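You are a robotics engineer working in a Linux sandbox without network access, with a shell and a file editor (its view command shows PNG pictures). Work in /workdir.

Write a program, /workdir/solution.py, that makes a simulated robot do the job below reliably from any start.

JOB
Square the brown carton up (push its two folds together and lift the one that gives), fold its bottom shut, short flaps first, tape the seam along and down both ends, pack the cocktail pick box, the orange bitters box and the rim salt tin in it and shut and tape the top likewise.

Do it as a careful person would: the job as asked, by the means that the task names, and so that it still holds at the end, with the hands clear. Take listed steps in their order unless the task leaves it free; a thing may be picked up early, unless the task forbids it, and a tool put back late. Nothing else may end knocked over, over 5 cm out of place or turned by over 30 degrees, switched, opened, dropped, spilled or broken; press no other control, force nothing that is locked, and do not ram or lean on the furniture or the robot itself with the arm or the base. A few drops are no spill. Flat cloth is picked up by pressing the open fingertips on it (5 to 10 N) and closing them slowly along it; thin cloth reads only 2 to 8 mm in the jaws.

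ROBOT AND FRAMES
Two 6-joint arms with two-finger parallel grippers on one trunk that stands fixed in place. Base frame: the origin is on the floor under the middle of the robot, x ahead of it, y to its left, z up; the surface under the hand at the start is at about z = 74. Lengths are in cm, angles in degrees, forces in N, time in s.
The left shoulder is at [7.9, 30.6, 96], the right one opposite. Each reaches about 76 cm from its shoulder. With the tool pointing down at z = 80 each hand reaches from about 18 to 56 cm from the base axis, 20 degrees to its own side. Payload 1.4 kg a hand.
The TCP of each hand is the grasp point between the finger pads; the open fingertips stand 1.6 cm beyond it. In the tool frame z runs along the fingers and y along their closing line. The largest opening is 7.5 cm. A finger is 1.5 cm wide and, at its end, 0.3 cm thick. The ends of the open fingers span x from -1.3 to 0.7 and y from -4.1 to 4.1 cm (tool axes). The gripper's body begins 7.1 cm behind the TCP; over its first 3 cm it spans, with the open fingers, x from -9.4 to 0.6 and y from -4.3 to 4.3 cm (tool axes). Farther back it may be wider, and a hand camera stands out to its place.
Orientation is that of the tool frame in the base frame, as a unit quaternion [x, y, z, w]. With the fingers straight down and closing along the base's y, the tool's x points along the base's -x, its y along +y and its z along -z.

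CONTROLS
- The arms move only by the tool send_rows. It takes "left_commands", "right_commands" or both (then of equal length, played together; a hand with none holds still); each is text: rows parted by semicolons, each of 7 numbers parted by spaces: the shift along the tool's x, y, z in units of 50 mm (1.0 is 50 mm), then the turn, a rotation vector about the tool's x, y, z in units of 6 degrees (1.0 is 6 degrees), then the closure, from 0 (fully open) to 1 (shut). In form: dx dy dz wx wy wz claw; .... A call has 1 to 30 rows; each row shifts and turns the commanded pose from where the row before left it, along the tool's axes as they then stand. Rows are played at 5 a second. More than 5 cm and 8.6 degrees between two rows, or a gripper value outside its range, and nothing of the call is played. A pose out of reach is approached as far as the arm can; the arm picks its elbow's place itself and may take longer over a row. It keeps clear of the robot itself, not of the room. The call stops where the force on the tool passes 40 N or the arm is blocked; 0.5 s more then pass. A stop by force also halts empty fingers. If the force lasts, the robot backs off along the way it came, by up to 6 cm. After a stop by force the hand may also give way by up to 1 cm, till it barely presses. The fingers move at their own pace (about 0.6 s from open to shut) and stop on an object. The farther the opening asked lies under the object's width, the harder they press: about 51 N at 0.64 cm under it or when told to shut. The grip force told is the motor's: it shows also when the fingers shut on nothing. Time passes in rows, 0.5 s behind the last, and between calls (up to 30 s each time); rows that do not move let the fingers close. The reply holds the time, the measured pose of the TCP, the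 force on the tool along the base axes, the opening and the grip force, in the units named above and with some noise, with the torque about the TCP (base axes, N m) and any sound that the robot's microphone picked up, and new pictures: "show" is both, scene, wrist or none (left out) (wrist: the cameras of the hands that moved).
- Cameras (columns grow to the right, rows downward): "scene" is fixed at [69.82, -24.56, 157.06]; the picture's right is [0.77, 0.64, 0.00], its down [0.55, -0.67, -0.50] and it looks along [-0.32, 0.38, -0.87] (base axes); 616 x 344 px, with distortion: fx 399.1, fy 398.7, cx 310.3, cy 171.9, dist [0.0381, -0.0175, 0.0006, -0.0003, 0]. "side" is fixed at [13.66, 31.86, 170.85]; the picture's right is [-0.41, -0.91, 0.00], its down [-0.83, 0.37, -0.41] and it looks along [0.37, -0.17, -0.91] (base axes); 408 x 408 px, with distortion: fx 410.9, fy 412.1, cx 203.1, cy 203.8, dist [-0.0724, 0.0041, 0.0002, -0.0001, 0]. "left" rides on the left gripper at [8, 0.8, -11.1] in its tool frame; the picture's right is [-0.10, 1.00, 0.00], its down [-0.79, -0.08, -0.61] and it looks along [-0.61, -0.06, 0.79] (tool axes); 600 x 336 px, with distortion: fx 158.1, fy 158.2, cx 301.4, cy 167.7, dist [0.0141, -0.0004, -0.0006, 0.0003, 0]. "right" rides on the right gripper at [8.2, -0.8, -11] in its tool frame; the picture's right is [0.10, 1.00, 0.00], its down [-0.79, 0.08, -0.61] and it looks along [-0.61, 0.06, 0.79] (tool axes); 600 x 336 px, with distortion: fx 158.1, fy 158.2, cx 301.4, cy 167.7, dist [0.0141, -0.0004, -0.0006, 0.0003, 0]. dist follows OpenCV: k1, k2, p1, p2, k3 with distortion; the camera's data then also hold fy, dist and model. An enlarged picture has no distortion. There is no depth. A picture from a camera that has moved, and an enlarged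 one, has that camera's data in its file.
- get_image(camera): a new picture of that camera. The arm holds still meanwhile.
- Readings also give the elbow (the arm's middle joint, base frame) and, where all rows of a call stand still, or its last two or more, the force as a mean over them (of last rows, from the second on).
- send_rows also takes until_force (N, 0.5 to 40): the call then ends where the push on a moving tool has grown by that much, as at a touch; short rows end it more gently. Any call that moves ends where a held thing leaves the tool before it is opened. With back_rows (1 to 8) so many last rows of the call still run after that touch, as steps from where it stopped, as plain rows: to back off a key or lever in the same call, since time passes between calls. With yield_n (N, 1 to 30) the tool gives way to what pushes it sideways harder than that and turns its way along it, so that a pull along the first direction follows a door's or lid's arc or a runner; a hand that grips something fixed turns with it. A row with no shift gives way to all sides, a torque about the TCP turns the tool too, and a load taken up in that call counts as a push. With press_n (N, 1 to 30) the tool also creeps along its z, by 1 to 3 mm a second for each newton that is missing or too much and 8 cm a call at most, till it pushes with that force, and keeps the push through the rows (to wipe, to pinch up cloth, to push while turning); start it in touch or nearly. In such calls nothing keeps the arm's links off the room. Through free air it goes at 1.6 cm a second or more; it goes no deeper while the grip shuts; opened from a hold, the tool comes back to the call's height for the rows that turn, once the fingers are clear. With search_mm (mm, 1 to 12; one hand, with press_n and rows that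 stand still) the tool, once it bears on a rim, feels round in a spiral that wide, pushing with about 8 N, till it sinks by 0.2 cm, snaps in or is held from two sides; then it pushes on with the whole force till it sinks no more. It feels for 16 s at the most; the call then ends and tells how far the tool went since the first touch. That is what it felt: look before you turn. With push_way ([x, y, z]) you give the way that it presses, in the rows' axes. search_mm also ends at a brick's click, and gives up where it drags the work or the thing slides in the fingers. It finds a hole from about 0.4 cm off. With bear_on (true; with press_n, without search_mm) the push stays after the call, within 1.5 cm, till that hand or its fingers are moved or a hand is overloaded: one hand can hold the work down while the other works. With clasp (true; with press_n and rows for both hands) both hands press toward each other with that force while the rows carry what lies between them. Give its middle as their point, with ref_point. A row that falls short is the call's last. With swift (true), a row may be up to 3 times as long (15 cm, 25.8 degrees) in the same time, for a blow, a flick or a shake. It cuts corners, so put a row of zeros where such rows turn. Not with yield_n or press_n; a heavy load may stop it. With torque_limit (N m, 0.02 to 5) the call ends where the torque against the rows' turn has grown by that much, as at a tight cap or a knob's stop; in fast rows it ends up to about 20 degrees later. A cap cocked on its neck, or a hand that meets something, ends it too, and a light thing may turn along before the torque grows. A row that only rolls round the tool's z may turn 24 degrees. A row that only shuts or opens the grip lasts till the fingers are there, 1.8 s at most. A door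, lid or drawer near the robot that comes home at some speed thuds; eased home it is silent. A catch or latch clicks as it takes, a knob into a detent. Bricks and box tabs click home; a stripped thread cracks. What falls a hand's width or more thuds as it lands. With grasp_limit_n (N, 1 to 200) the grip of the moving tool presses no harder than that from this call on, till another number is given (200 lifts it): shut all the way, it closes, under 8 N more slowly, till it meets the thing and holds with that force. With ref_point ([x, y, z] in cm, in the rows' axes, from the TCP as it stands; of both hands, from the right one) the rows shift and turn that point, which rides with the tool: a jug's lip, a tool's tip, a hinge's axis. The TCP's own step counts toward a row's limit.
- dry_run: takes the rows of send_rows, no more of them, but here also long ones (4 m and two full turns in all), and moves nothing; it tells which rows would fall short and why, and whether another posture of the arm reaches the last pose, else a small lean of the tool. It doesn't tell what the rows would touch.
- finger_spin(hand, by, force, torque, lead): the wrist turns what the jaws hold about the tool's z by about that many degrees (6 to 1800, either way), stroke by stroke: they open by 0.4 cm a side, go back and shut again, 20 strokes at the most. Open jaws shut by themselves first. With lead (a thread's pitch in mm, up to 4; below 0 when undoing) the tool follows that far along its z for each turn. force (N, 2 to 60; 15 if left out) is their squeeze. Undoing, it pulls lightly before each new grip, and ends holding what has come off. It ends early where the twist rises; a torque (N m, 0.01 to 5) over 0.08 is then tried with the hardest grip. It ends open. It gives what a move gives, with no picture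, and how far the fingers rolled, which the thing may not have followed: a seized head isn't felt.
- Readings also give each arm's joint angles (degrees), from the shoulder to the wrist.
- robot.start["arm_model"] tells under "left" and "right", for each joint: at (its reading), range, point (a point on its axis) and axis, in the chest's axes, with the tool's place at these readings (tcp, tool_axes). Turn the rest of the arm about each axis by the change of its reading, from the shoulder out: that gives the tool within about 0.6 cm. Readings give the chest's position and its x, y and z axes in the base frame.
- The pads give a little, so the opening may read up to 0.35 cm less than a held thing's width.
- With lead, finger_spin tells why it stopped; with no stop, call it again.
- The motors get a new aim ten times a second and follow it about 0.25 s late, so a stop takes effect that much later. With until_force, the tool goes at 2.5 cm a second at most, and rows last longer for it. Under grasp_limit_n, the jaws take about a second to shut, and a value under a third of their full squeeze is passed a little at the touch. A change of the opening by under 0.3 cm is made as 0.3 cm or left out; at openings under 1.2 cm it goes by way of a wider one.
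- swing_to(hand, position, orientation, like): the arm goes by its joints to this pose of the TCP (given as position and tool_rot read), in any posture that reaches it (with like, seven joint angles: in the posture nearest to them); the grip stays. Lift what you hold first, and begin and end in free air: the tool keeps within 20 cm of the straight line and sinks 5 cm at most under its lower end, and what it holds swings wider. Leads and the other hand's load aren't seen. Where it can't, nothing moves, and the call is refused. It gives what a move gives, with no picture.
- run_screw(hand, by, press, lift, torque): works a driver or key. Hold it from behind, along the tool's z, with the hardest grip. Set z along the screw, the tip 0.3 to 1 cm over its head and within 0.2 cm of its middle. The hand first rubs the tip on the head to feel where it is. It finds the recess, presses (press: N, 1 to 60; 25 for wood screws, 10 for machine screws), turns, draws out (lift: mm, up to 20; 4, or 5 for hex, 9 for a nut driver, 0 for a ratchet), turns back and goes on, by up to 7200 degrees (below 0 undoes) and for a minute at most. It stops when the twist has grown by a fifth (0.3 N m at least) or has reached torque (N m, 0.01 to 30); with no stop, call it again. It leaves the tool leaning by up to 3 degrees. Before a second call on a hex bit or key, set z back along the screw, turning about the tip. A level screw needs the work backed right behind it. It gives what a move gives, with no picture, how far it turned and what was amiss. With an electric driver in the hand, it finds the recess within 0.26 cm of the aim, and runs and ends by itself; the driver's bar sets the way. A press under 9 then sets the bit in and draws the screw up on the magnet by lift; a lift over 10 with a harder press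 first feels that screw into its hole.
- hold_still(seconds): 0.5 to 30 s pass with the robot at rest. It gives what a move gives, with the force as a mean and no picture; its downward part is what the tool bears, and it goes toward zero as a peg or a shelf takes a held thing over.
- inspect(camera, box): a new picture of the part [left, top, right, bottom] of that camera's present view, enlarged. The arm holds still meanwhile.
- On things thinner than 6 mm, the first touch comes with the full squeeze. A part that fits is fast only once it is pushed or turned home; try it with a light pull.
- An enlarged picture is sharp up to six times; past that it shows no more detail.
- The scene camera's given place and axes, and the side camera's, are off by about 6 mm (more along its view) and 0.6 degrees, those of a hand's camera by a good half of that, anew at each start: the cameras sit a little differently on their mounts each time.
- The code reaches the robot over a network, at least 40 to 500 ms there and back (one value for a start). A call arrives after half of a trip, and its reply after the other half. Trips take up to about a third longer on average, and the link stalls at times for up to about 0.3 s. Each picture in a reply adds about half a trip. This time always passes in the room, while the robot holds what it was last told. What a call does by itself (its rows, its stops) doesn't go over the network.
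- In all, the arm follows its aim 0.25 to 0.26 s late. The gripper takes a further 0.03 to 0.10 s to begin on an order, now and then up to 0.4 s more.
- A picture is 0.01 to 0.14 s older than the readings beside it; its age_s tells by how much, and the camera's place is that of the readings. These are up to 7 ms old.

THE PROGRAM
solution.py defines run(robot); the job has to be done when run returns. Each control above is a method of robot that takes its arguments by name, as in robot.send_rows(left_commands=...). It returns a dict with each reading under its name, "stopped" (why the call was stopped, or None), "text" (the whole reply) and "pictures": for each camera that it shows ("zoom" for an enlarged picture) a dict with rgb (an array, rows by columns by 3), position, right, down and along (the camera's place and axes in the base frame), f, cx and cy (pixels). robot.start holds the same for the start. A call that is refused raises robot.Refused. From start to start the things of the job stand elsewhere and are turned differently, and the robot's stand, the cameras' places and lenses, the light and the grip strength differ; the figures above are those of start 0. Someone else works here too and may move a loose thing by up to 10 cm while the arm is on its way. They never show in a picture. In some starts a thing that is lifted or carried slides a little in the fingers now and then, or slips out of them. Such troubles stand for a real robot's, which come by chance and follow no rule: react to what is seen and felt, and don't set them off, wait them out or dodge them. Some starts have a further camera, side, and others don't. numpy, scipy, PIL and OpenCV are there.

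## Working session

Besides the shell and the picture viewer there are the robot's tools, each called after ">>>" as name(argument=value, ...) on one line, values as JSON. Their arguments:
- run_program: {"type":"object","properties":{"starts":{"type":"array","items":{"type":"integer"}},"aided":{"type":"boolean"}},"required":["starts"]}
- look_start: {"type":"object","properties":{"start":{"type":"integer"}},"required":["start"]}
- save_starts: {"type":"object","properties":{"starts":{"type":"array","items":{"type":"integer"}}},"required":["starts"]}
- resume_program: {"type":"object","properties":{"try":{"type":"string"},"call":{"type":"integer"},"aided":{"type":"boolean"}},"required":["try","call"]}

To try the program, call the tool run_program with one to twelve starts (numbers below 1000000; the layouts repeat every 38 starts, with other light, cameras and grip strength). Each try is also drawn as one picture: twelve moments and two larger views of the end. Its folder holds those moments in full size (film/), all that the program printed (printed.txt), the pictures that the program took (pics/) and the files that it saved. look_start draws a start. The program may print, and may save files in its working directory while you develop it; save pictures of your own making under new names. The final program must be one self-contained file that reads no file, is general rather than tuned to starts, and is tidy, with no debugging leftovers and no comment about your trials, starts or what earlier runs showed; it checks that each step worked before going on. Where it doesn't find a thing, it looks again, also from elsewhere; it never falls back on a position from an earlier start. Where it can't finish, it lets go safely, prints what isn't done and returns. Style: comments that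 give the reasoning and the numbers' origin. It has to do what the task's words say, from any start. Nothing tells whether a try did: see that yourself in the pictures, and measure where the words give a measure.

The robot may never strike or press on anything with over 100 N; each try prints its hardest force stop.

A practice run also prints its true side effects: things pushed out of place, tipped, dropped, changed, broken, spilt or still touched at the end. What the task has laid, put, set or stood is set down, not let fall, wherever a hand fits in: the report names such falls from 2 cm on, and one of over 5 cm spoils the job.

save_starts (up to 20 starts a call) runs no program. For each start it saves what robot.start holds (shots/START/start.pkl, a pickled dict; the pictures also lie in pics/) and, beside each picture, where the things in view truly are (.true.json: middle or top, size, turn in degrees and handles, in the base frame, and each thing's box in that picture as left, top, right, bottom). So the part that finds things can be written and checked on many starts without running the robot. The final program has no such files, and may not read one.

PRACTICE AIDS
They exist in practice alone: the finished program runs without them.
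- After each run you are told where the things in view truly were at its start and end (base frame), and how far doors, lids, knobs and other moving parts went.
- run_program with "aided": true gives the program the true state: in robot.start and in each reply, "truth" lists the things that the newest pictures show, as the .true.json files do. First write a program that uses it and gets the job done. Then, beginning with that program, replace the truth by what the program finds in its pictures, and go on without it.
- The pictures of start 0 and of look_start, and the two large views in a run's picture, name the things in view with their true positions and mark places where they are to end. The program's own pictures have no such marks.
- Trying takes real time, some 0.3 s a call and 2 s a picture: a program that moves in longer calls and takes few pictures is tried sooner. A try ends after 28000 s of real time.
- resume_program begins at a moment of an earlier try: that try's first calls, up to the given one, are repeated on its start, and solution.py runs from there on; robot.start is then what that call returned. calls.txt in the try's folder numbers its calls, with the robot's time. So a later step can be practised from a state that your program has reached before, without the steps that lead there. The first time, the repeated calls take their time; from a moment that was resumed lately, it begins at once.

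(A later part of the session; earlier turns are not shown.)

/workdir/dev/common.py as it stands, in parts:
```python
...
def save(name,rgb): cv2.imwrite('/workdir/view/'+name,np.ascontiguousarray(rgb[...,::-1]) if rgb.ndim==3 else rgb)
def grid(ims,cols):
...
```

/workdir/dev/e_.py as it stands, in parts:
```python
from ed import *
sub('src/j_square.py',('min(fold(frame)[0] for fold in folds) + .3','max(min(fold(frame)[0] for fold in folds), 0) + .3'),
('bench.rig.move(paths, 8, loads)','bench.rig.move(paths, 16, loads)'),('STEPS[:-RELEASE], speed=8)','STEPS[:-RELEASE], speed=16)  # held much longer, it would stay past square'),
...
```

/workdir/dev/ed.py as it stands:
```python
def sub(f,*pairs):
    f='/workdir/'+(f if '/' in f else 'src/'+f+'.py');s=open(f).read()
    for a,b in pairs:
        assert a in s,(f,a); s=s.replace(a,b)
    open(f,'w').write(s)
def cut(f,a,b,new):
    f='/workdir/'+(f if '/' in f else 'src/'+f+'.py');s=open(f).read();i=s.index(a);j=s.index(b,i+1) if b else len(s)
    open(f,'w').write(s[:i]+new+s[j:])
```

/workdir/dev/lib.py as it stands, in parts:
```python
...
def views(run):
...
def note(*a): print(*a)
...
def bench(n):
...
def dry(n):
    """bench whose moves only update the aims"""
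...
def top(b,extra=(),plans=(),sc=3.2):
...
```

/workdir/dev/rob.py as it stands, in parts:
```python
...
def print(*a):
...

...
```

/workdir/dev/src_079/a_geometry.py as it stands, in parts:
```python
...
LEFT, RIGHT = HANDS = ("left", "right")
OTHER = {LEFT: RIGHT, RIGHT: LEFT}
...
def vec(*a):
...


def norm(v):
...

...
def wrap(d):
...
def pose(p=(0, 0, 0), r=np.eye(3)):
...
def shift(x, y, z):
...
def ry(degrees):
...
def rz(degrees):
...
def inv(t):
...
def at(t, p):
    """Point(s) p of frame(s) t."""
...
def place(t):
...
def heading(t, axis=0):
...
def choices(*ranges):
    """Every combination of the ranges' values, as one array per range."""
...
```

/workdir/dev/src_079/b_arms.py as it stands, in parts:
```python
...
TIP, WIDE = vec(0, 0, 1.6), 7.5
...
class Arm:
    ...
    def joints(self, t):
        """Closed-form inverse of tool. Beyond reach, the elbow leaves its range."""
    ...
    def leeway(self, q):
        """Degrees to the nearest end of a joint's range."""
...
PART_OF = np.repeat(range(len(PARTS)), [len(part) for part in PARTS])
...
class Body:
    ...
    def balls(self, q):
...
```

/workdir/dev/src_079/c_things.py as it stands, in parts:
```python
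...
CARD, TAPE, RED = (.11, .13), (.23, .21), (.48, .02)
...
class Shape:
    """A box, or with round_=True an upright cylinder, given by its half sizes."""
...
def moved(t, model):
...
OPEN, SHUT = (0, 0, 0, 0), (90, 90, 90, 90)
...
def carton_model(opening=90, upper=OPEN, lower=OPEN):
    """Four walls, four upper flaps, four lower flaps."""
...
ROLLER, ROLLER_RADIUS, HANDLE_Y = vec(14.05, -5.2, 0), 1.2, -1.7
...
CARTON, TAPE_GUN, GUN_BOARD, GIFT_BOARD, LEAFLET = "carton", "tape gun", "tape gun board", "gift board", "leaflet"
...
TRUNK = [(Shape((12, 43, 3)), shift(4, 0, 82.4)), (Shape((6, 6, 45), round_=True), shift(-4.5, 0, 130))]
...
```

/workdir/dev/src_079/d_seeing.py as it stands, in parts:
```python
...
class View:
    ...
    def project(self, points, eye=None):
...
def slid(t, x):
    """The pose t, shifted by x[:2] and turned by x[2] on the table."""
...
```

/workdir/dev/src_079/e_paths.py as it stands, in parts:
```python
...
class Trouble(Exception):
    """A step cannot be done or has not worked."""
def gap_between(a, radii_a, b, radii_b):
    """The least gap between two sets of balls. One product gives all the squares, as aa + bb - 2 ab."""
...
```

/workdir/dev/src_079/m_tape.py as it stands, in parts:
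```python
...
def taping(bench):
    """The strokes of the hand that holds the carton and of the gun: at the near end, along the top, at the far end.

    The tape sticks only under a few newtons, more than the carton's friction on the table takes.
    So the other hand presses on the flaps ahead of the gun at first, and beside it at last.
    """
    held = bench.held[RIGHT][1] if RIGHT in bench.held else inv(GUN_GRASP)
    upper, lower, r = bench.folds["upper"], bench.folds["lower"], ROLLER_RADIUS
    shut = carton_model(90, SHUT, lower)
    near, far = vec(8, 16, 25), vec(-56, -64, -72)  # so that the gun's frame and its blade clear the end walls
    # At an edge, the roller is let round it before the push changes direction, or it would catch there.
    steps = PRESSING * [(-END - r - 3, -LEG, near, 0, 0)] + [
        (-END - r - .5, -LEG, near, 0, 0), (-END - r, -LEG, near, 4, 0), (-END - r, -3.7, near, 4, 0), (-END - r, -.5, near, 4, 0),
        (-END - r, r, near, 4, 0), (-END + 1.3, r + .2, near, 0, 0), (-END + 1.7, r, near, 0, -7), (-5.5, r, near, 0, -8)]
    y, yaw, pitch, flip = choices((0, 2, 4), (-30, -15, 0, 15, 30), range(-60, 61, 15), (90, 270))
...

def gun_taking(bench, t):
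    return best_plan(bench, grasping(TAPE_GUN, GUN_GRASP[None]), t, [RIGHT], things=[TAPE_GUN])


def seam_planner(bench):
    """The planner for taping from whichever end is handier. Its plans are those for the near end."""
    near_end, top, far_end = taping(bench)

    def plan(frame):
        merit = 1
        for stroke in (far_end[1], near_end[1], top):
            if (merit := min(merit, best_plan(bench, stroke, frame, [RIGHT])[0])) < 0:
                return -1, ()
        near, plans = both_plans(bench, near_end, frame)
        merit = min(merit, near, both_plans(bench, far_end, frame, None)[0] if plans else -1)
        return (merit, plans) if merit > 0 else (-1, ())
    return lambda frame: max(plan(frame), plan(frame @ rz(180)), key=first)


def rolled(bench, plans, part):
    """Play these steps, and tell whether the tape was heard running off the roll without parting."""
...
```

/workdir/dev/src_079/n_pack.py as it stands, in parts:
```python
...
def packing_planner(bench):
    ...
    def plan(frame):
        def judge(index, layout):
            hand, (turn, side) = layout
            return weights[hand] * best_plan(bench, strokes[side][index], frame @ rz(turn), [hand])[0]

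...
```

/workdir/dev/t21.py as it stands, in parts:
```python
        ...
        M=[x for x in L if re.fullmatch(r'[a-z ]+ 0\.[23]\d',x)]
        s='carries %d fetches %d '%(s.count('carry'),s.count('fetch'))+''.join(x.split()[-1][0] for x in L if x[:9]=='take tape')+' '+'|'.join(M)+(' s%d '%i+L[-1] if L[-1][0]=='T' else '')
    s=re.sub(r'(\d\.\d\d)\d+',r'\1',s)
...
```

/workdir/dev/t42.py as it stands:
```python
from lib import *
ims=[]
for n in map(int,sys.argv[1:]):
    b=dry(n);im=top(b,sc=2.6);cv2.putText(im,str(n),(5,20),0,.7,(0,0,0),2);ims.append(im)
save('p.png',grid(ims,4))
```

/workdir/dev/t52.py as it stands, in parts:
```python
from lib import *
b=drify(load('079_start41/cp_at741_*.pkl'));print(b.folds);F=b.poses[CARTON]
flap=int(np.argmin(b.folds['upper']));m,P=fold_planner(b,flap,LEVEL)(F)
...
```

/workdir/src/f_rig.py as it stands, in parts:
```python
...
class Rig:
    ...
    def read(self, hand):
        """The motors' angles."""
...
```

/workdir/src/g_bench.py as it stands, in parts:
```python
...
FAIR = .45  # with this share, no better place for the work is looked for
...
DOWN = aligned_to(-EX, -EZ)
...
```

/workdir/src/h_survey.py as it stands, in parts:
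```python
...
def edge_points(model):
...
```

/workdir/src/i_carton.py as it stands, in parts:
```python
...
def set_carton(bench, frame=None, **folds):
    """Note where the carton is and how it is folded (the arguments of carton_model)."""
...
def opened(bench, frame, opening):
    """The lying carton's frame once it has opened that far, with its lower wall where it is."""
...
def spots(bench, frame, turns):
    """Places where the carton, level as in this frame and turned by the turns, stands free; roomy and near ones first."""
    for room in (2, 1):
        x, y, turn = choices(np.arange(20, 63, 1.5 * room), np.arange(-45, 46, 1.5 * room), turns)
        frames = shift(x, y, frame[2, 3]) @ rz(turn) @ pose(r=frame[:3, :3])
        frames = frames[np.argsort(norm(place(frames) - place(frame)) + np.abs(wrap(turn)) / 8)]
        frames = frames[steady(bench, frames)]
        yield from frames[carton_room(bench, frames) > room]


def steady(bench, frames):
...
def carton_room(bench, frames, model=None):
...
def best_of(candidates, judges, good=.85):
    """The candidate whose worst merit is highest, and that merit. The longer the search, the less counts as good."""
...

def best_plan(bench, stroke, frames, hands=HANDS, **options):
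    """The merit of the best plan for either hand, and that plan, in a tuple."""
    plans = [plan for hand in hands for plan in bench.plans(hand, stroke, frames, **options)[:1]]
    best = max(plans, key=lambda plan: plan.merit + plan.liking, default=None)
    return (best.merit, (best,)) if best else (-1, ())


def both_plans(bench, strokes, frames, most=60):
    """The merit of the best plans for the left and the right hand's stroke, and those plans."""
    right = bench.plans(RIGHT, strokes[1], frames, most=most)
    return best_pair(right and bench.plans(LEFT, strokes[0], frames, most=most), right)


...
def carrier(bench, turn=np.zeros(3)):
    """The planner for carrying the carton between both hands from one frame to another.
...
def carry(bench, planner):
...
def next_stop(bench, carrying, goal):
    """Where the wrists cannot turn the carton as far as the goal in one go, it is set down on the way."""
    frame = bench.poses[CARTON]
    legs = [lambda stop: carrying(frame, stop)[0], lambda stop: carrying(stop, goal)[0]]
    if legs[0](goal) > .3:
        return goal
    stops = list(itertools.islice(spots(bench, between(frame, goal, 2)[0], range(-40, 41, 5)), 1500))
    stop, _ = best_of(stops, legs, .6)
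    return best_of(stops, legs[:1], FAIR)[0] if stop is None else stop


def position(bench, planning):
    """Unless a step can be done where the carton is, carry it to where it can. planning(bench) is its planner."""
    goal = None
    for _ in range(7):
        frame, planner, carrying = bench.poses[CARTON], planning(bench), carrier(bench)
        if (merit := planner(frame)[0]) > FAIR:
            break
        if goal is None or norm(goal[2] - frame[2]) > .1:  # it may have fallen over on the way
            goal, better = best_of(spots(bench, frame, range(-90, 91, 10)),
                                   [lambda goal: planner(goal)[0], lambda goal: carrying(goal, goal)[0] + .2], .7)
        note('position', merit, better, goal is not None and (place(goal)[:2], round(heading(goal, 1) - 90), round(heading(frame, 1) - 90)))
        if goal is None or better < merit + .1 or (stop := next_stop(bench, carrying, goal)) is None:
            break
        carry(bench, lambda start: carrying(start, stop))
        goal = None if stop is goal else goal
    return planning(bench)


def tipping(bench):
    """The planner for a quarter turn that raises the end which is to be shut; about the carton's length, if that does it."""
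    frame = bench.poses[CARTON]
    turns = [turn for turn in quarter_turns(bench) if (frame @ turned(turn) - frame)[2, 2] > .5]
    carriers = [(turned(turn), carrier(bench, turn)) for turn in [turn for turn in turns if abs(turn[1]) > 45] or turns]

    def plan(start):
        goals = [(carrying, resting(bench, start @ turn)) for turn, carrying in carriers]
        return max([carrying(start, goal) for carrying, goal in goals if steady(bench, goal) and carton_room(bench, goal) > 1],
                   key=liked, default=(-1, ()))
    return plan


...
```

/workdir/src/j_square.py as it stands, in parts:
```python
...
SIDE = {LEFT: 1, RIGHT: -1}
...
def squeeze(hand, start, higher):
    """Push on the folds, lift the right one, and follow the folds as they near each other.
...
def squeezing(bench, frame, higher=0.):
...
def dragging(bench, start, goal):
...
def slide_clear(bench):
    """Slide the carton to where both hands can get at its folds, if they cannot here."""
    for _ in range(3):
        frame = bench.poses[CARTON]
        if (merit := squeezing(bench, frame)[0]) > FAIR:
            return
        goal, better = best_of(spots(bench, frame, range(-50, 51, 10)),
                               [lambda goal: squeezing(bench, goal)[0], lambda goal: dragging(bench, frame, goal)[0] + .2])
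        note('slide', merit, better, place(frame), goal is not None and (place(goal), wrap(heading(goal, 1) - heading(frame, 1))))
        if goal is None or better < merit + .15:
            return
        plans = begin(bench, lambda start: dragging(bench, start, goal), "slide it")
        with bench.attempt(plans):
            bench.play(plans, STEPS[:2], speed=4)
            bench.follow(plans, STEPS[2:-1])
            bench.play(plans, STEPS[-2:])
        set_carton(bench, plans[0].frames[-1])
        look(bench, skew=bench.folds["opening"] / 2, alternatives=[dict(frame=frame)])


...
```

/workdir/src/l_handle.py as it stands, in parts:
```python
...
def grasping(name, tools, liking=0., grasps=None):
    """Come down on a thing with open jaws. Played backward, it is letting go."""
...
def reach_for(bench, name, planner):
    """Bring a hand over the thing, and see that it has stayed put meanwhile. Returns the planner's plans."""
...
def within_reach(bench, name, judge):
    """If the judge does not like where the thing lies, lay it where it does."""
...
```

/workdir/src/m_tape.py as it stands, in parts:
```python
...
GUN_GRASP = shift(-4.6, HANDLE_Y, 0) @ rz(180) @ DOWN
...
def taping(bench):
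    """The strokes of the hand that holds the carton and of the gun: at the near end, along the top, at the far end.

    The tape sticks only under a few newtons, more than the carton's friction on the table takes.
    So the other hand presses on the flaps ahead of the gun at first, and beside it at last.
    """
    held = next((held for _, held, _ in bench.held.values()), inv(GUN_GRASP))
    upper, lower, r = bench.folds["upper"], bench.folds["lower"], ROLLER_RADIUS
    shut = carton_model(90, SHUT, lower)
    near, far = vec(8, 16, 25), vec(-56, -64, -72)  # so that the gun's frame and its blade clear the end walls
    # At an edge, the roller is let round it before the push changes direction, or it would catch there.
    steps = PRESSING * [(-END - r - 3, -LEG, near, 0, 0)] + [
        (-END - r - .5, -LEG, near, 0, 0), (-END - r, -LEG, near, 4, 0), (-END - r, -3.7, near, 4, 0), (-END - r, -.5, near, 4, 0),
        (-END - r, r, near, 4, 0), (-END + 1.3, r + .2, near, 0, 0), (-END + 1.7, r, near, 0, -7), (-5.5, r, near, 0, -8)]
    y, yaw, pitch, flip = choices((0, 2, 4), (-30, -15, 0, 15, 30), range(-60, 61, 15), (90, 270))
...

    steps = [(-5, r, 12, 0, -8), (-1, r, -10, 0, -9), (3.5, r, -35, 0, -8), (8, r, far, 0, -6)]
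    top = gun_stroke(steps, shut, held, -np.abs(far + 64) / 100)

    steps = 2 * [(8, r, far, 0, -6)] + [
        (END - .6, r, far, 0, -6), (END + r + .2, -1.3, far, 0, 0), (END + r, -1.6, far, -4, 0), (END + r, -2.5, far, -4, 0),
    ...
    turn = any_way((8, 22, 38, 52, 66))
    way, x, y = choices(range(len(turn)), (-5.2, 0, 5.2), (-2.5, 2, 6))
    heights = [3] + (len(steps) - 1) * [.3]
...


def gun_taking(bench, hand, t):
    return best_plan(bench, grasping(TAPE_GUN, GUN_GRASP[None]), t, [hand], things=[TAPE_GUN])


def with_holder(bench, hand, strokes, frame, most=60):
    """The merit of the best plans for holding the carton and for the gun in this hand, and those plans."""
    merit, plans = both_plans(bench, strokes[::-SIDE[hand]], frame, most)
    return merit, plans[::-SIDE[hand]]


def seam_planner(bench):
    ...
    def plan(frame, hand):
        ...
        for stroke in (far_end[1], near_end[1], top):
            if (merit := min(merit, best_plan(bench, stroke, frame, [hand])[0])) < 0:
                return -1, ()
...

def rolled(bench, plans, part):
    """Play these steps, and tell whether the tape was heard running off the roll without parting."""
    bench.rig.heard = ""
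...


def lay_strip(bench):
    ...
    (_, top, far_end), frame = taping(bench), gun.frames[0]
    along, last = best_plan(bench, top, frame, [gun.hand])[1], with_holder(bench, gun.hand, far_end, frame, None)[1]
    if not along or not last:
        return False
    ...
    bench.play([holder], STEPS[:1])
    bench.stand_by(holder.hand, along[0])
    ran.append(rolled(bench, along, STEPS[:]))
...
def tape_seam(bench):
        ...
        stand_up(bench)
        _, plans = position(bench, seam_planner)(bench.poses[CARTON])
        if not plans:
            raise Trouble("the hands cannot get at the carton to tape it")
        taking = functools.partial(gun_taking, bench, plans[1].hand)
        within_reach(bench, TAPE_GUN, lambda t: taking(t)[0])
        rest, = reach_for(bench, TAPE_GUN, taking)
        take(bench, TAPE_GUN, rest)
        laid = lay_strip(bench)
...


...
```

```bash
cd /workdir/dev && cat > t51.py <<'EOF'
"""top taping: feasible spots per hand"""
from lib import *
import lib
lib.note=lambda *a:None;ims=[]
for n in sys.argv[1:]:
  b=dry(int(n));set_carton(b,shift(40,0,79.2),opening=90,upper=(54,90,54,90),lower=SHUT)
  for g in GOODS: b.packed[g]=b.poses.pop(g)
  near_end,top_,far_end=taping(b);F=b.poses[CARTON];t0=time.time()
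  x,y,t=choices(range(24,64,2),range(-44,45,3),range(-90,90,10));S=shift(x,y,79.2)@rz(t);S=S[steady(b,S)];S=S[carton_room(b,S)>1]
  for h in HANDS:
    out=[]
    for f in S:
      for g in (f,f@rz(180)):
        m=[]
        for s in (far_end[1],near_end[1],top_):
            m.append(best_plan(b,s,g,[h])[0])
            if m[-1]<0: break
        if m[-1]<0: continue
        m+=[best_plan(b,near_end[0],g,[OTHER[h]])[0],with_holder(b,h,near_end,g)[0],best_plan(b,far_end[0],g,[OTHER[h]],most=None)[0],with_holder(b,h,far_end,g,None)[0]]
        out.append((min(m)+sum(m)/100,place(g)[:2],round(heading(g,1)),np.array(m),g))
    print(n,h,len(S),len(out),out and (np.array([o[3] for o in out])>0).sum(0))
    out.sort(key=lambda o:-o[0])
    for o in out[:3]: print('  ',*o[1:4])
    if out: g=out[0][4];set_carton(b,g);ims.append(top(b,plans=with_holder(b,h,far_end,g,None)[1] or best_plan(b,far_end[1],g,[h])[1],sc=2.6))
save('p.png',grid(ims,4))
EOF
python3 t51.py 28 3 12 16
```

```text
28 left 1326 0 []
28 right 1326 162 [162 162 162  22  22  92   9]
   [ 42. -20.] 110 [0.81 1.   1.   1.   1.   1.   0.44]
   [ 44. -20.] 110 [0.88 1.   1.   1.   1.   1.   0.3 ]
   [ 42. -29.] 80 [ 1.  1.  1.  1.  1.  1. -1.]
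3 left 1433 22 [22 22 22 22  0 22 22]
   [ 44. -23.] 40 [ 1.  1.  1.  1. -1.  1.  1.]
   [ 44. -20.] 30 [ 1.  1.  1.  1. -1.  1.  1.]
   [ 44. -20.] 40 [ 1.  1.  1.  1. -1.  1.  1.]
3 right 1433 99 [99 99 99 64 64 99 19]
   [ 38. -14.] 120 [1.   1.   1.   1.   1.   1.   0.62]
   [ 38. -17.] 110 [1.   1.   1.   1.   1.   1.   0.56]
   [ 42. -20.] 110 [1.   1.   1.   1.   1.   1.   0.43]
12 left 1994 350 [350 350 350 192   2 319 319]
   [48. 13.] 30 [0.33 1.   1.   1.   0.58 1.   0.33]
   [46. 13.] 30 [1.   0.76 1.   1.   0.31 1.   1.  ]
   [40. 19.] 60 [ 1.  1.  1.  1. -1.  1.  1.]
12 right 1994 16 [16 16 16 16 16 16  4]
   [42. 16.] 170 [0.56 0.77 0.95 1.   0.77 1.   0.56]
   [46. 10.] 150 [1.   1.   1.   1.   1.   1.   0.49]
   [46. 10.] 140 [0.98 1.   1.   1.   1.   1.   0.29]
16 left 2066 247 [247 247 247 129   0 227 227]
   [40. 13.] 60 [ 1.  1.  1.  1. -1.  1.  1.]
   [40. 13.] 70 [ 1.  1.  1.  1. -1.  1.  1.]
   [40. 16.] 60 [ 1.  1.  1.  1. -1.  1.  1.]
16 right 2066 1 [1 1 1 1 1 1 1]
   [40. 16.] 170 [0.36 0.29 1.   1.   0.29 1.   0.36]
```

View /workdir/view/p.png

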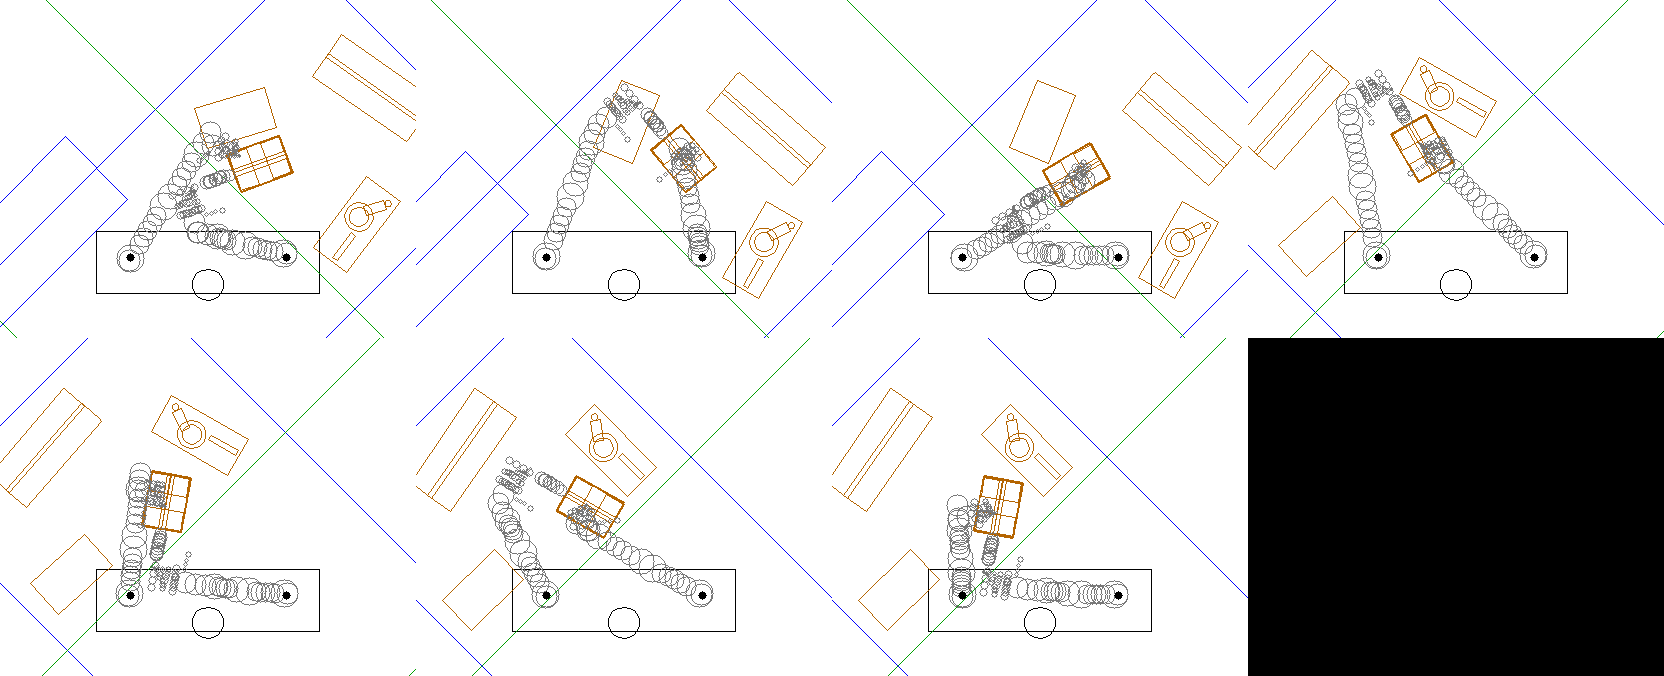

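```bash
cd /workdir/dev && cat > e_tmp.py <<'EOF'
from ed import *
sub('i_carton',('''def both_plans(bench, strokes, frames, most=60):''','''def both_plans(bench, strokes, frames, things=(CARTON,), most=60):'''),
('bench.plans(RIGHT, strokes[1], frames, most=most)','bench.plans(RIGHT, strokes[1], frames, things, most)'),
('bench.plans(LEFT, strokes[0], frames, most=most)','bench.plans(LEFT, strokes[0], frames, things, most)'),
('def best_plan(bench, stroke, frames, hands=HANDS, **options):','def best_plan(bench, hand, stroke, frames, things=(CARTON,)):'),
('''    """The merit of the best plan for either hand, and that plan, in a tuple."""
    plans = [plan for hand in hands for plan in bench.plans(hand, stroke, frames, **options)[:1]]
    best = max(plans, key=lambda plan: plan.merit + plan.liking, default=None)
    return (best.merit, (best,)) if best else (-1, ())''','''    """The merit of the hand's best plan, and that plan in a list."""
    plans = bench.plans(hand, stroke, frames, things)[:1]
    return plans[0].merit if plans else -1, plans'''))
sub('m_tape',('best_plan(bench, grasping(TAPE_GUN, GUN_GRASP[None]), t, [hand], things=[TAPE_GUN])','best_plan(bench, hand, grasping(TAPE_GUN, GUN_GRASP[None]), t, [TAPE_GUN])'),
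('strokes[::-SIDE[hand]], frame, most)','strokes[::-SIDE[hand]], frame, (CARTON, TAPE_GUN), most)'),
('best_plan(bench, stroke, frame, [hand])','best_plan(bench, hand, stroke, frame, (CARTON, TAPE_GUN))'),
('best_plan(bench, top, frame, [gun.hand])','best_plan(bench, gun.hand, top, frame)'),
('(-5.2, 0, 5.2), (-2.5, 2, 6))','(-5.2, 0, 5.2), (-5.5, -2, 2, 6))'))
sub('n_pack',('best_plan(bench, strokes[side][index], frame @ rz(turn), [hand])','best_plan(bench, hand, strokes[side][index], frame @ rz(turn))'))
import re
s=open('t51.py').read();s=re.sub(r'best_plan\(b,([a-z_\[\]0-9]+),g,\[(h|OTHER\[h\])\](,most=None)?\)',r'best_plan(b,\2,\1,g,(CARTON,TAPE_GUN))',s).replace('out[:3]','out[:3]').replace("out and (np","sum(o[0]>.5 for o in out),out and (np");open('t51.py','w').write(s)
EOF
python3 e_tmp.py; grep -n "best_plan(" ../src/* | cut -c1-170; python3 t51.py 28 3 12 16 9
```

```text
../src/i_carton.py:126:def best_plan(bench, hand, stroke, frames, things=(CARTON,)):
../src/m_tape.py:57:    return best_plan(bench, hand, grasping(TAPE_GUN, GUN_GRASP[None]), t, [TAPE_GUN])
../src/m_tape.py:73:            if (merit := min(merit, best_plan(bench, hand, stroke, frame, (CARTON, TAPE_GUN))[0])) < 0:
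../src/m_tape.py:92:    along, last = best_plan(bench, gun.hand, top, frame)[1], with_holder(bench, gun.hand, far_end, frame, None)[1]
../src/n_pack.py:47:            return weights[hand] * best_plan(bench, hand, strokes[side][index], frame @ rz(turn))[0]
28 left 1326 0 0 []
28 right 1326 162 1 [162 162 162  22  22  92  11]
   [ 42. -20.] 110 [0.81 1.   1.   1.   1.   1.   0.44]
   [ 44. -20.] 110 [0.88 1.   1.   1.   1.   1.   0.3 ]
   [ 42. -29.] 70 [1.   0.38 1.   0.56 0.38 1.   0.29]
3 left 1433 22 0 [22 22 22 22  0 22 22]
   [ 44. -23.] 40 [ 1.  1.  1.  1. -1.  1.  1.]
   [ 44. -20.] 30 [ 1.  1.  1.  1. -1.  1.  1.]
   [ 44. -20.] 40 [ 1.  1.  1.  1. -1.  1.  1.]
3 right 1433 99 2 [99 99 99 64 64 99 26]
   [ 38. -14.] 120 [1.   1.   1.   1.   1.   1.   0.62]
   [ 38. -17.] 110 [1.   1.   1.   1.   1.   1.   0.48]
   [ 42. -20.] 110 [1.   1.   1.   1.   1.   1.   0.43]
12 left 1994 350 0 [350 350 350 192   2 340 340]
   [48. 13.] 30 [0.33 1.   1.   1.   0.58 1.   0.33]
   [46. 13.] 30 [1.   0.76 1.   1.   0.31 1.   1.  ]
   [40. 19.] 60 [ 1.  1.  1.  1. -1.  1.  1.]
12 right 1994 36 9 [36 36 36 36 36 36 15]
   [46. 10.] 160 [1. 1. 1. 1. 1. 1. 1.]
   [48. 13.] 160 [1.   1.   1.   1.   1.   1.   0.69]
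   [48. 10.] 150 [1.   1.   1.   1.   1.   1.   0.69]
16 left 2066 251 0 [251 251 251 129   0 242 242]
   [40. 13.] 60 [ 1.  1.  1.  1. -1.  1.  1.]
   [40. 13.] 70 [ 1.  1.  1.  1. -1.  1.  1.]
   [40. 16.] 60 [ 1.  1.  1.  1. -1.  1.  1.]
16 right 2066 2 0 [2 2 2 2 2 2 1]
   [40. 16.] 170 [0.36 1.   1.   1.   1.   1.   0.36]
   [48. 22.] 150 [ 0.48  1.    1.    1.    1.    1.   -1.  ]
9 left 642 0 0 []
9 right 642 1 1 [1 1 1 1 1 1 1]
   [ 36. -17.] 110 [1.   1.   1.   1.   1.   1.   0.63]
```

```bash
cd /workdir/dev && cat > t54.py <<'EOF'
from lib import *
import lib
lib.note=lambda *a:None
np.set_printoptions(precision=1)
for n,P in ((28,[(42,-20,110),(42,-22,100),(41,-24,96),(40,-20,106),(43,-21,116)]),(16,[(40,16,170),(48,22,150),(42,18,165),(44,18,160),(46,18,150)])):
  b=dry(int(n));set_carton(b,shift(40,0,79.2),opening=90,upper=(54,90,54,90),lower=SHUT)
  for g in GOODS: b.packed[g]=b.poses.pop(g)
  del b.poses[TAPE_GUN]
  near_end,top_,far_end=taping(b)
  for x,y,h in P:
    g=shift(x,y,79.2)@rz(h-90);R=b.plans(RIGHT,far_end[1],g);L=b.plans(LEFT,far_end[0],g,most=None)
    if not R or not L:
        q=b.rig.arms[RIGHT].joints(g@far_end[1].tools);print(n,x,y,h,len(R),len(L),b.rig.arms[RIGHT].leeway(q).min(1),carton_room(b,g));continue
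    best=max(((a.min(),a,r,l) for r in R for l in L for a in [gap_between(r.balls,r.radii,l.balls,l.radii)]),key=lambda t:t[0])
    r,l=best[2:];k=best[1].argmin();D=norm(r.balls[k][:,None]-l.balls[k])-r.radii[:,None]-l.radii;i,j=np.unravel_index(D.argmin(),D.shape)
    print(n,x,y,h,len(R),len(L),best[1],'parts',PART_OF[i] if i<len(PART_OF) else 'gun',PART_OF[j],at(l.tools[-1],TIP),(g@l.tools[-1])[:3,2],'room %.1f'%carton_room(b,g))
EOF
python3 t54.py
```

```text
28 42 -20 110 2 680 [2.6 3.1 2.9 2.9 2.7 2.1] parts gun 2 [5.2 6.  5.5] [-0.2 -0.9 -0.4] room 3.3
28 42 -22 100 3 575 [ 0.3 -0.5  1.2  2.1 -0.4 -1.2] parts 5 2 [-5.2  2.   5.5] [-0.2 -0.6 -0.8] room 3.1
28 41 -24 96 3 515 [-1.9 -1.7 -1.  -0.2 -1.1 -2.2] parts 3 2 [0.  2.  5.5] [ 0.1 -0.6 -0.8] room 4.0
28 40 -20 106 3 718 [2.9 3.1 1.8 1.5 2.4 1.9] parts gun 5 [5.2 6.  5.5] [-0.2 -0.9 -0.4] room 5.4
28 43 -21 116 0 595 [ 0.1 -3.8 -7.3] 1.7834864
16 40 16 170 1 3190 [3.  4.4 3.4 3.  4.5 5.9] parts gun 0 [5.2 6.  5.5] [ 0.3 -0.9 -0.4] room 2.3
16 48 22 150 1 2752 [ 0.7  0.4 -0.2  0.4  1.4  1.1] parts 5 1 [5.2 6.  5.5] [ 0.5 -0.8 -0.4] room 1.6
16 42 18 165 0 3150 [16.5 12.7  9. ] 2.3681467
16 44 18 160 0 3004 [21.2 18.  14.9] 1.0799303
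16 46 18 150 0 2831 [31.4 29.6 27.8] 0.14657688
```

```bash
cd /workdir/dev && cat > e_tmp.py <<'EOF'
from ed import *
sub('m_tape',('''    held = next((held for _, held, _ in bench.held.values()), inv(GUN_GRASP))''','''    held = bench.held[RIGHT][1] if RIGHT in bench.held else inv(GUN_GRASP)'''),
('''best_plan(bench, gun.hand, top, frame)[1], with_holder(bench, gun.hand, far_end, frame, None)[1]''','''best_plan(bench, RIGHT, top, frame)[1], both_plans(bench, far_end, frame, most=None)[1]'''),
('holder.hand','LEFT'),
('''        _, plans = position(bench, seam_planner)(bench.poses[CARTON])
        if not plans:
            raise Trouble("the hands cannot get at the carton to tape it")
        taking = functools.partial(gun_taking, bench, plans[1].hand)
        within_reach(bench, TAPE_GUN, lambda t: taking(t)[0])
        rest, = reach_for(bench, TAPE_GUN, taking)
''','''        position(bench, seam_planner)
        within_reach(bench, TAPE_GUN, lambda t: gun_taking(bench, t)[0])
        rest, = reach_for(bench, TAPE_GUN, lambda t: gun_taking(bench, t))
'''))
cut('m_tape','def gun_taking','def rolled','''def gun_taking(bench, t):
    return best_plan(bench, RIGHT, grasping(TAPE_GUN, GUN_GRASP[None]), t, [TAPE_GUN])


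def seam_planner(bench):
    """The planner for taping from whichever end is handier. Its plans are those for the near end."""
    (near_end, top, far_end), things = taping(bench), (CARTON, TAPE_GUN)

    def plan(frame):
        merit = 1
        for stroke in (far_end[1], near_end[1], top):
            if (merit := min(merit, best_plan(bench, RIGHT, stroke, frame, things)[0])) < 0:
                return -1, ()
        near, plans = both_plans(bench, near_end, frame, things)
        merit = min(merit, near, both_plans(bench, far_end, frame, things, None)[0] if plans else -1)
        return (merit, plans) if merit > 0 else (-1, ())
    return lambda frame: max(plan(frame), plan(frame @ rz(180)), key=first)


''')
cut('i_carton','def position(','def tipping(','''def best_spot(bench, judges, turns, good):
    """The place for the carton that the judges like best, and its merit. A tight one is sought ever more finely."""
    goal, merit = best_of(spots(bench, bench.poses[CARTON], turns), judges, good)
    for step in (1, .7, .4):
        if goal is not None and merit < good:
            near = np.array([slid(goal, step * vec(*x)) for x in itertools.product((0, -1, 1), (0, -1, 1), (0, -4, 4))])
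            goal, merit = best_of(near[steady(bench, near) & (carton_room(bench, near) > 1)], judges, good)
    return goal, merit


def position(bench, planning):
    """Unless a step can be done where the carton is, carry it to where it can. planning(bench) is its planner."""
    goal = None
    for _ in range(7):
        frame, planner, carrying = bench.poses[CARTON], planning(bench), carrier(bench)
        if (merit := planner(frame)[0]) > FAIR:
            break
        if goal is None or norm(goal[2] - frame[2]) > .1:  # it may have fallen over on the way
            judges = [lambda goal: planner(goal)[0], lambda goal: carrying(goal, goal)[0] + .2]
            goal, better = best_spot(bench, judges, np.arange(-90, 91, 10), .7)
        note('position', merit, better, goal is not None and (place(goal)[:2], round(heading(goal, 1)), round(heading(frame, 1))))
        if goal is None or better < merit + .1 or (stop := next_stop(bench, carrying, goal)) is None:
            break
        carry(bench, lambda start: carrying(start, stop))
        goal = None if stop is goal else goal
    return planning(bench)


''')
sub('i_carton',('''    for room in (2, 1):
        x, y, turn = choices(np.arange(20, 63, 1.5 * room), np.arange(-45, 46, 1.5 * room), turns)''','''    for room, turns in ((2, turns), (1, turns), (1, turns[1:] - np.diff(turns) / 2)):
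        x, y, turn = choices(np.arange(20, 63, 1.5 * room), np.arange(-45, 46, 1.5 * room), turns)'''),
('range(-40, 41, 5)), 1500','np.arange(-40, 41, 5)), 1500'))
sub('j_square',('''        goal, better = best_of(spots(bench, frame, range(-50, 51, 10)),
                               [lambda goal: squeezing(bench, goal)[0], lambda goal: dragging(bench, frame, goal)[0] + .2])''',
'''        judges = [lambda goal: squeezing(bench, goal)[0], lambda goal: dragging(bench, frame, goal)[0] + .2]
        goal, better = best_spot(bench, judges, np.arange(-50, 51, 10), .85)'''))
sub('dev/t21.py',("+''.join(x.split()[-1][0] for x in L if x[:9]=='take tape')",''))
EOF
python3 e_tmp.py; (V=1 timeout 560 python3 t21.py 0 28 3 9 > /tmp/a.txt 2>&1 & V=1 timeout 560 python3 t21.py 0 12 16 35 > /tmp/b.txt 2>&1; wait); cut -c1-750 /tmp/a.txt /tmp/b.txt; python3 t42.py 9 35 12
```

```text
28 slide -1 .98 32.67 -31.49 81.85 35  -30  81.85 50.0|slide .78|<1 1s>|pos -1 1 35 -24 66 86|pos -1 .69 35 -27 -14 66|pos -1 .69 35 -27 -14 26|<2 10s>|pos -1 .74 43.3 -24.7 -56 -14|fetch gun -1 1 0 0 0 40.0|<3 19s>|<4 19s>|fetch cocktail pick box -1 .79  2 -24  -0.9 40.0|<5 22s>|fetch orange bitters box -1 .44 -4 -4 0 -60.0|<6 26s>|fetch rim salt tin -1 .65 -6 4 0 3.55e-15|<7 28s>|pos -1 1 41 -24 124 124|pos -1 .94 41 -24 94 124|<8 32s>|pos -1 .56 42.1 -18.9 114 94|<9 48s>|<10 48s> 48s
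3 slide -1.59 1 29.46 -20.98 81.85 32  -24  81.85 40.0|slide 1|<1 1s>|pos -1 .77 32 -18 71 81|<2 5s>|pos -1 1 41 -18 131 71|pos -1 1 41 -18 131 101|fetch gun -1 1 0 0 0 20.0|<3 14s>|<4 15s>|fetch cocktail pick box -1 .73 -28 -30  -0.9 20.0|<5 18s>|fetch orange bitters box -1 .44 -14 -30  -0.9 -20.0|<6 23s>|pos .39 .39 41 -18 131 131|<7 29s>|<8 31s>|pos -1 .65 41 -18 115 131|<9 44s>|<10 44s> 44s
9 slide -1.79 .20 20.96 -21.38 81.85 False|TTHE HANDS CANNOT GET AT THE CARTON TO SQUARE begin<sq 9s
12 slide -1 1 37.4 20.11 81.85 38  21  81.85 -30.0|slide 1|<1 1s>|pos -1 .69 32 27 -164 106|pos -1 .69 32 27 -164 151|<2 8s>|pos -1 .80 46 11.3 163 -164|fetch gun -1 .20 False|TTHE HANDS CANNOT GET AT THE TAPE GUN reach_for<tape_seam 26s
16 slide -1 1 34.65 23.1 81.85 35  24  81.85 -20.0|slide 1|<1 1s>|pos -1 .69 29 24 80 100|pos -1 .95 29 24 90 80|<2 6s>|pos -1 .73 40.2 16.3 170 90|pos -1 .73 40.2 16.3 170 130|fetch gun -1 .33 -8 -12  0 40.0|<3 26s>|pos -1 1 41 18 150 170|<4 28s>|pos -1 .65 45 15 -140 150|<5 42s>|<6 43s>|<7 43s>|<8 45s>|pos -1 .77 39.5 14 170 -140|<9 54s>|<10 54s> 54s
35 slide -1.79 .20 21.8 -24.06 81.85 False|TTHE HANDS CANNOT GET AT THE CARTON TO SQUARE begin<sq 9s
```

View /workdir/view/p.png

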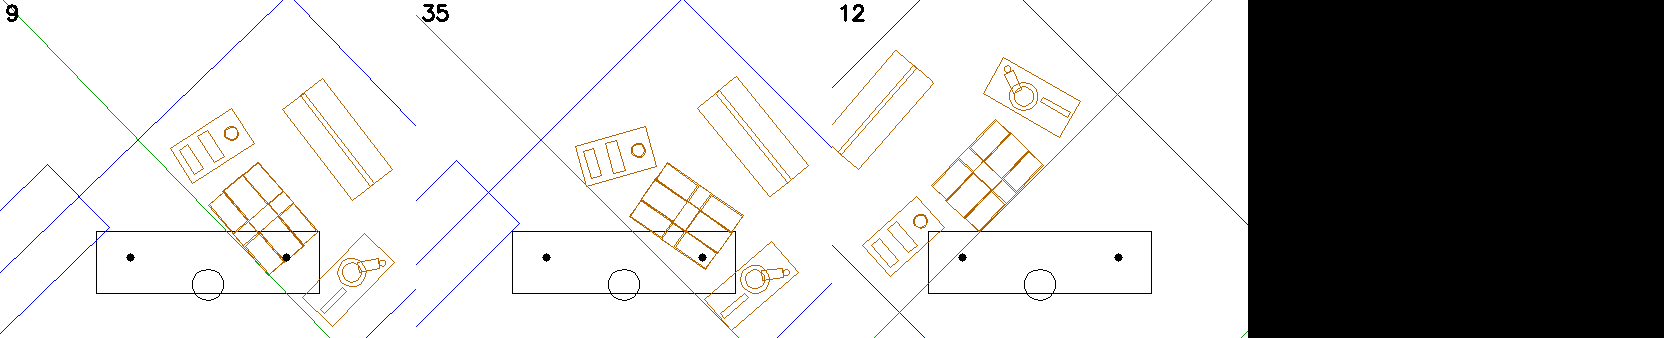

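```bash
cd /workdir/dev && cat > t51.py <<'EOF'
"""top taping: feasible spots per grasp pitch"""
from lib import *
import lib
lib.note=lambda *a:None
for n in sys.argv[1:]:
 for pitch in (-30,-15,0,15,30):
  lib.GUN_GRASP=shift(-4.6, HANDLE_Y, 0) @ ry(pitch)@ rz(180) @ DOWN
  b=dry(int(n));set_carton(b,shift(40,0,79.2),opening=90,upper=(54,90,54,90),lower=SHUT)
  for g in GOODS: b.packed[g]=b.poses.pop(g)
  tk=gun_taking(b,b.poses[TAPE_GUN])[0];P=seam_planner(b)
  x,y,t=choices(range(24,64,3),range(-44,45,3),range(-90,90,10));S=shift(x,y,79.2)@rz(t);S=S[steady(b,S)];S=S[carton_room(b,S)>1]
  m=np.array([P(f)[0] for f in S]);g=S[m.argmax()]
  print(n,pitch,'take %.2f'%tk,(m>.2).sum(),(m>.6).sum(),'%.2f'%m.max(),place(g)[:2],round(heading(g,1)),flush=True)
EOF
(python3 t51.py 12 28 0 > /tmp/a.txt & python3 t51.py 16 3 9 17 > /tmp/b.txt; wait); cat /tmp/a.txt /tmp/b.txt
```

```text
12 -30 take -1.00 0 0 -1.00 [30. 22.] 130
12 -15 take -1.00 2 0 0.54 [48. 10.] 150
12 0 take -1.00 10 5 0.69 [48. 13.] 160
12 15 take -1.00 20 10 0.96 [51. 16.] 150
12 30 take -1.00 7 0 0.25 [48. 22.] 140
28 -30 take -1.00 0 0 -1.00 [ 27. -35.] 80
28 -15 take -1.00 0 0 -1.00 [ 27. -35.] 80
28 0 take -1.00 2 0 0.44 [ 42. -20.] 110
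28 15 take -1.00 0 0 -1.00 [ 27. -35.] 80
28 30 take -1.00 0 0 -1.00 [ 27. -35.] 80
0 -30 take -1.00 23 12 1.00 [45. -8.] 140
0 -15 take -1.00 82 58 1.00 [45. -8.] 150
0 0 take -1.00 94 49 0.99 [51. -2.] 140
0 15 take -1.00 16 4 0.94 [51. 10.] 130
0 30 take -1.00 0 0 -1.00 [33. -5.] 80
16 -30 take -1.00 0 0 -1.00 [27. 25.] 100
16 -15 take -1.00 0 0 -1.00 [27. 25.] 100
16 0 take -1.00 1 0 0.32 [39. 16.] 170
16 15 take -1.00 3 0 0.33 [51. 25.] 140
16 30 take -1.00 3 0 0.25 [48. 25.] 140
3 -30 take -1.00 5 0 0.56 [ 45. -32.] 80
3 -15 take -1.00 11 0 0.59 [ 48. -26.] 80
3 0 take -1.00 7 0 0.43 [ 42. -20.] 110
3 15 take 0.31 0 0 -1.00 [ 27. -38.] 80
3 30 take -1.00 0 0 -1.00 [ 27. -38.] 80
9 -30 take -1.00 0 0 -1.00 [ 27. -41.] 60
9 -15 take -1.00 0 0 -1.00 [ 27. -41.] 60
9 0 take -1.00 1 1 0.63 [ 36. -17.] 110
9 15 take -1.00 0 0 -1.00 [ 27. -41.] 60
9 30 take -1.00 0 0 -1.00 [ 27. -41.] 60
17 -30 take -1.00 0 0 -1.00 [ 27. -23.] 90
17 -15 take -1.00 1 0 0.25 [36. -8.] 120
17 0 take -1.00 12 5 0.77 [42. -5.] 90
17 15 take -1.00 0 0 -1.00 [ 27. -23.] 90
17 30 take -1.00 0 0 -1.00 [ 27. -23.] 90
```

```bash
cd /workdir/dev && grep -n "^TRUNK\|^SHOULDER" -A2 ../src/*.py | cut -c1-220; cat > t55.py <<'EOF'
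from lib import *
import lib
lib.note=lambda *a:None;ims=[]
for n in map(int,sys.argv[1:]):
    b=dry(n);F=b.poses[CARTON]
    x,y,t=choices(np.arange(16,50,1.),np.arange(-45,0,1.),range(-90,91,5));S=shift(x,y,F[2,3])@rz(t)@pose(r=F[:3,:3]);S=S[steady(b,S)];S=S[carton_room(b,S)>.3];out=[]
    for f in S:
        m=[min(carton_room(b, opened(b, f, o), carton_model(o)) for o in (45, 90))/1.5]
        if m[0]<-2: continue
        m+=[best_plan(b,h,squeeze(h,2,0.),f)[0] for h in HANDS]
        out.append((min(m)+sum(m)/100,place(f)[:2],round(wrap(heading(f,1)-heading(F,1))),np.array(m),carton_room(b,f).round(1),f))
    print(n,len(S),len(out),(np.array([o[3] for o in out])>0).sum(0));out.sort(key=lambda o:-o[0])
    for o in out[:5]: print('  ',*o[1:5])
    f=out[0][5];set_carton(b,f);ims.append(top(b,moved(opened(b,f,90),carton_model(90)),sum([best_plan(b,h,squeeze(h,2,0.),f)[1] for h in HANDS],[]),sc=4))
save('p.png',grid(ims,2))
EOF
python3 t55.py 9 35
```

```text
../src/c_things.py:150:TRUNK = [(Shape((12, 43, 3)), shift(4, 0, 82.4)), (Shape((6, 6, 45), round_=True), shift(-4.5, 0, 130))]
../src/c_things.py:151:SHOULDER = {hand: [(Shape((5.3, 5.3, 9), round_=True), pose(MOUNT[hand] - EZ))] for hand in HANDS}
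../src/c_things.py-152-TABLE_TOP = [(Shape((150, 150, 10)), shift(0, 0, TABLE - 10))]
../src/c_things.py-153-CEILING = [(Shape((150, 150, 10)), shift(0, 0, 150))]  # lamps hang above 140 cm
9 6893 6893 [  93 3161  624]
   [ 34. -29.] 15 [0.17 0.71 0.75] 0.5
   [ 30. -27.] 40 [-0.17  1.    0.62] 0.7
   [ 30. -26.] 40 [-0.17  1.    0.22] 0.4
   [ 29. -27.] 45 [-0.28  1.    0.44] 0.9
   [ 29. -26.] 45 [-0.28  0.78  0.41] 1.7
35 7063 7063 [  47 2696  894]
   [ 34. -30.] 0 [0.16 0.22 0.67] 0.4
   [ 34. -32.] -5 [-0.02  0.2   0.28] 0.6
   [ 33. -30.] 5 [-0.24  0.36  0.84] 0.4
   [ 33. -31.] 0 [-0.51  0.21  0.65] 0.7
   [ 33. -30.] 0 [-0.51  0.22  0.26] 0.8
```

View /workdir/view/p.png

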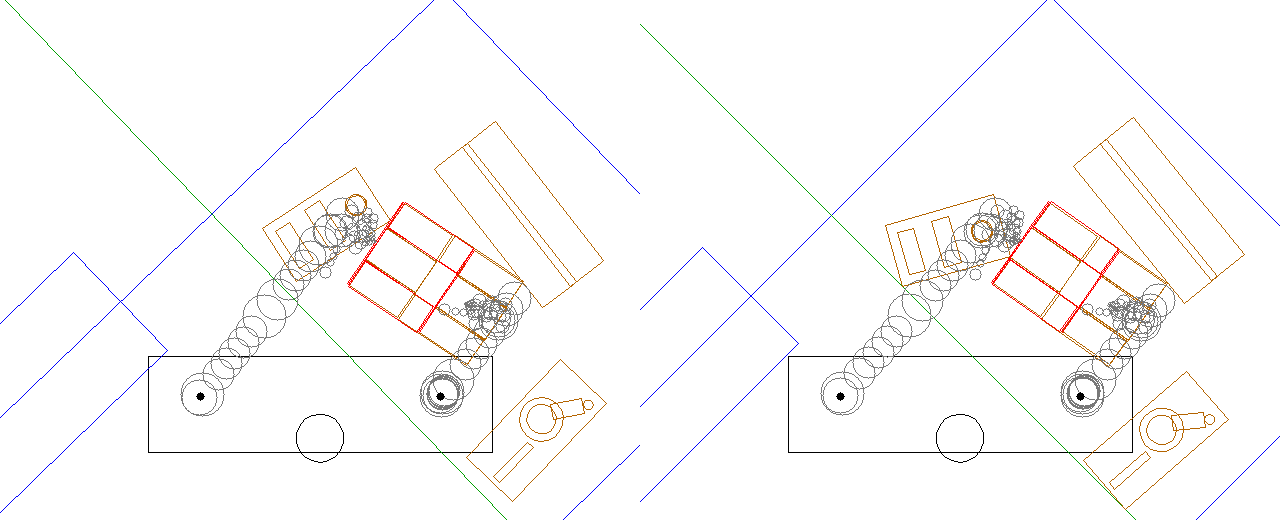

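```bash
cd /workdir/dev && sed -n 146,150p ../src/c_things.py; cat > t56.py <<'EOF'
from lib import *
V=[v for v in views('079_start41') if v.camera in('scene','side') and v.call>66][:2];ims=[]
for v in V:
    sc=2;im=cv2.resize(v.rgb.clip(0,255).astype(np.uint8),None,fx=sc,fy=sc,interpolation=cv2.INTER_CUBIC)
    for p in v.project(edge_points([(Shape(s.half,CARD),t) for s,t in TRUNK[:1]])): cv2.circle(im,tuple(np.int32((p+.5)*sc).tolist()),1,(0,255,255),-1)
    ims.append(im[:688,:816] if v.camera=='scene' else im[128:])
save('p.png',np.hstack(ims))
EOF
python3 t56.py
```

```text
RESTS = {TAPE_GUN: 2.9, PICKS: 1.1, BITTERS: 2, SALT: 1.9}  # height of a thing's middle over its base
PERIODS = {TAPE_GUN: 360, PICKS: 180, BITTERS: 180, SALT: 20}  # after this turn it is as before
TURNS = {TAPE_GUN: range(0, 360, 10), PICKS: range(0, 180, 12), BITTERS: range(0, 180, 12), SALT: [0]}
# The beam that carries the arms and the mast on it.
TRUNK = [(Shape((12, 43, 3)), shift(4, 0, 82.4)), (Shape((6, 6, 45), round_=True), shift(-4.5, 0, 130))]
```

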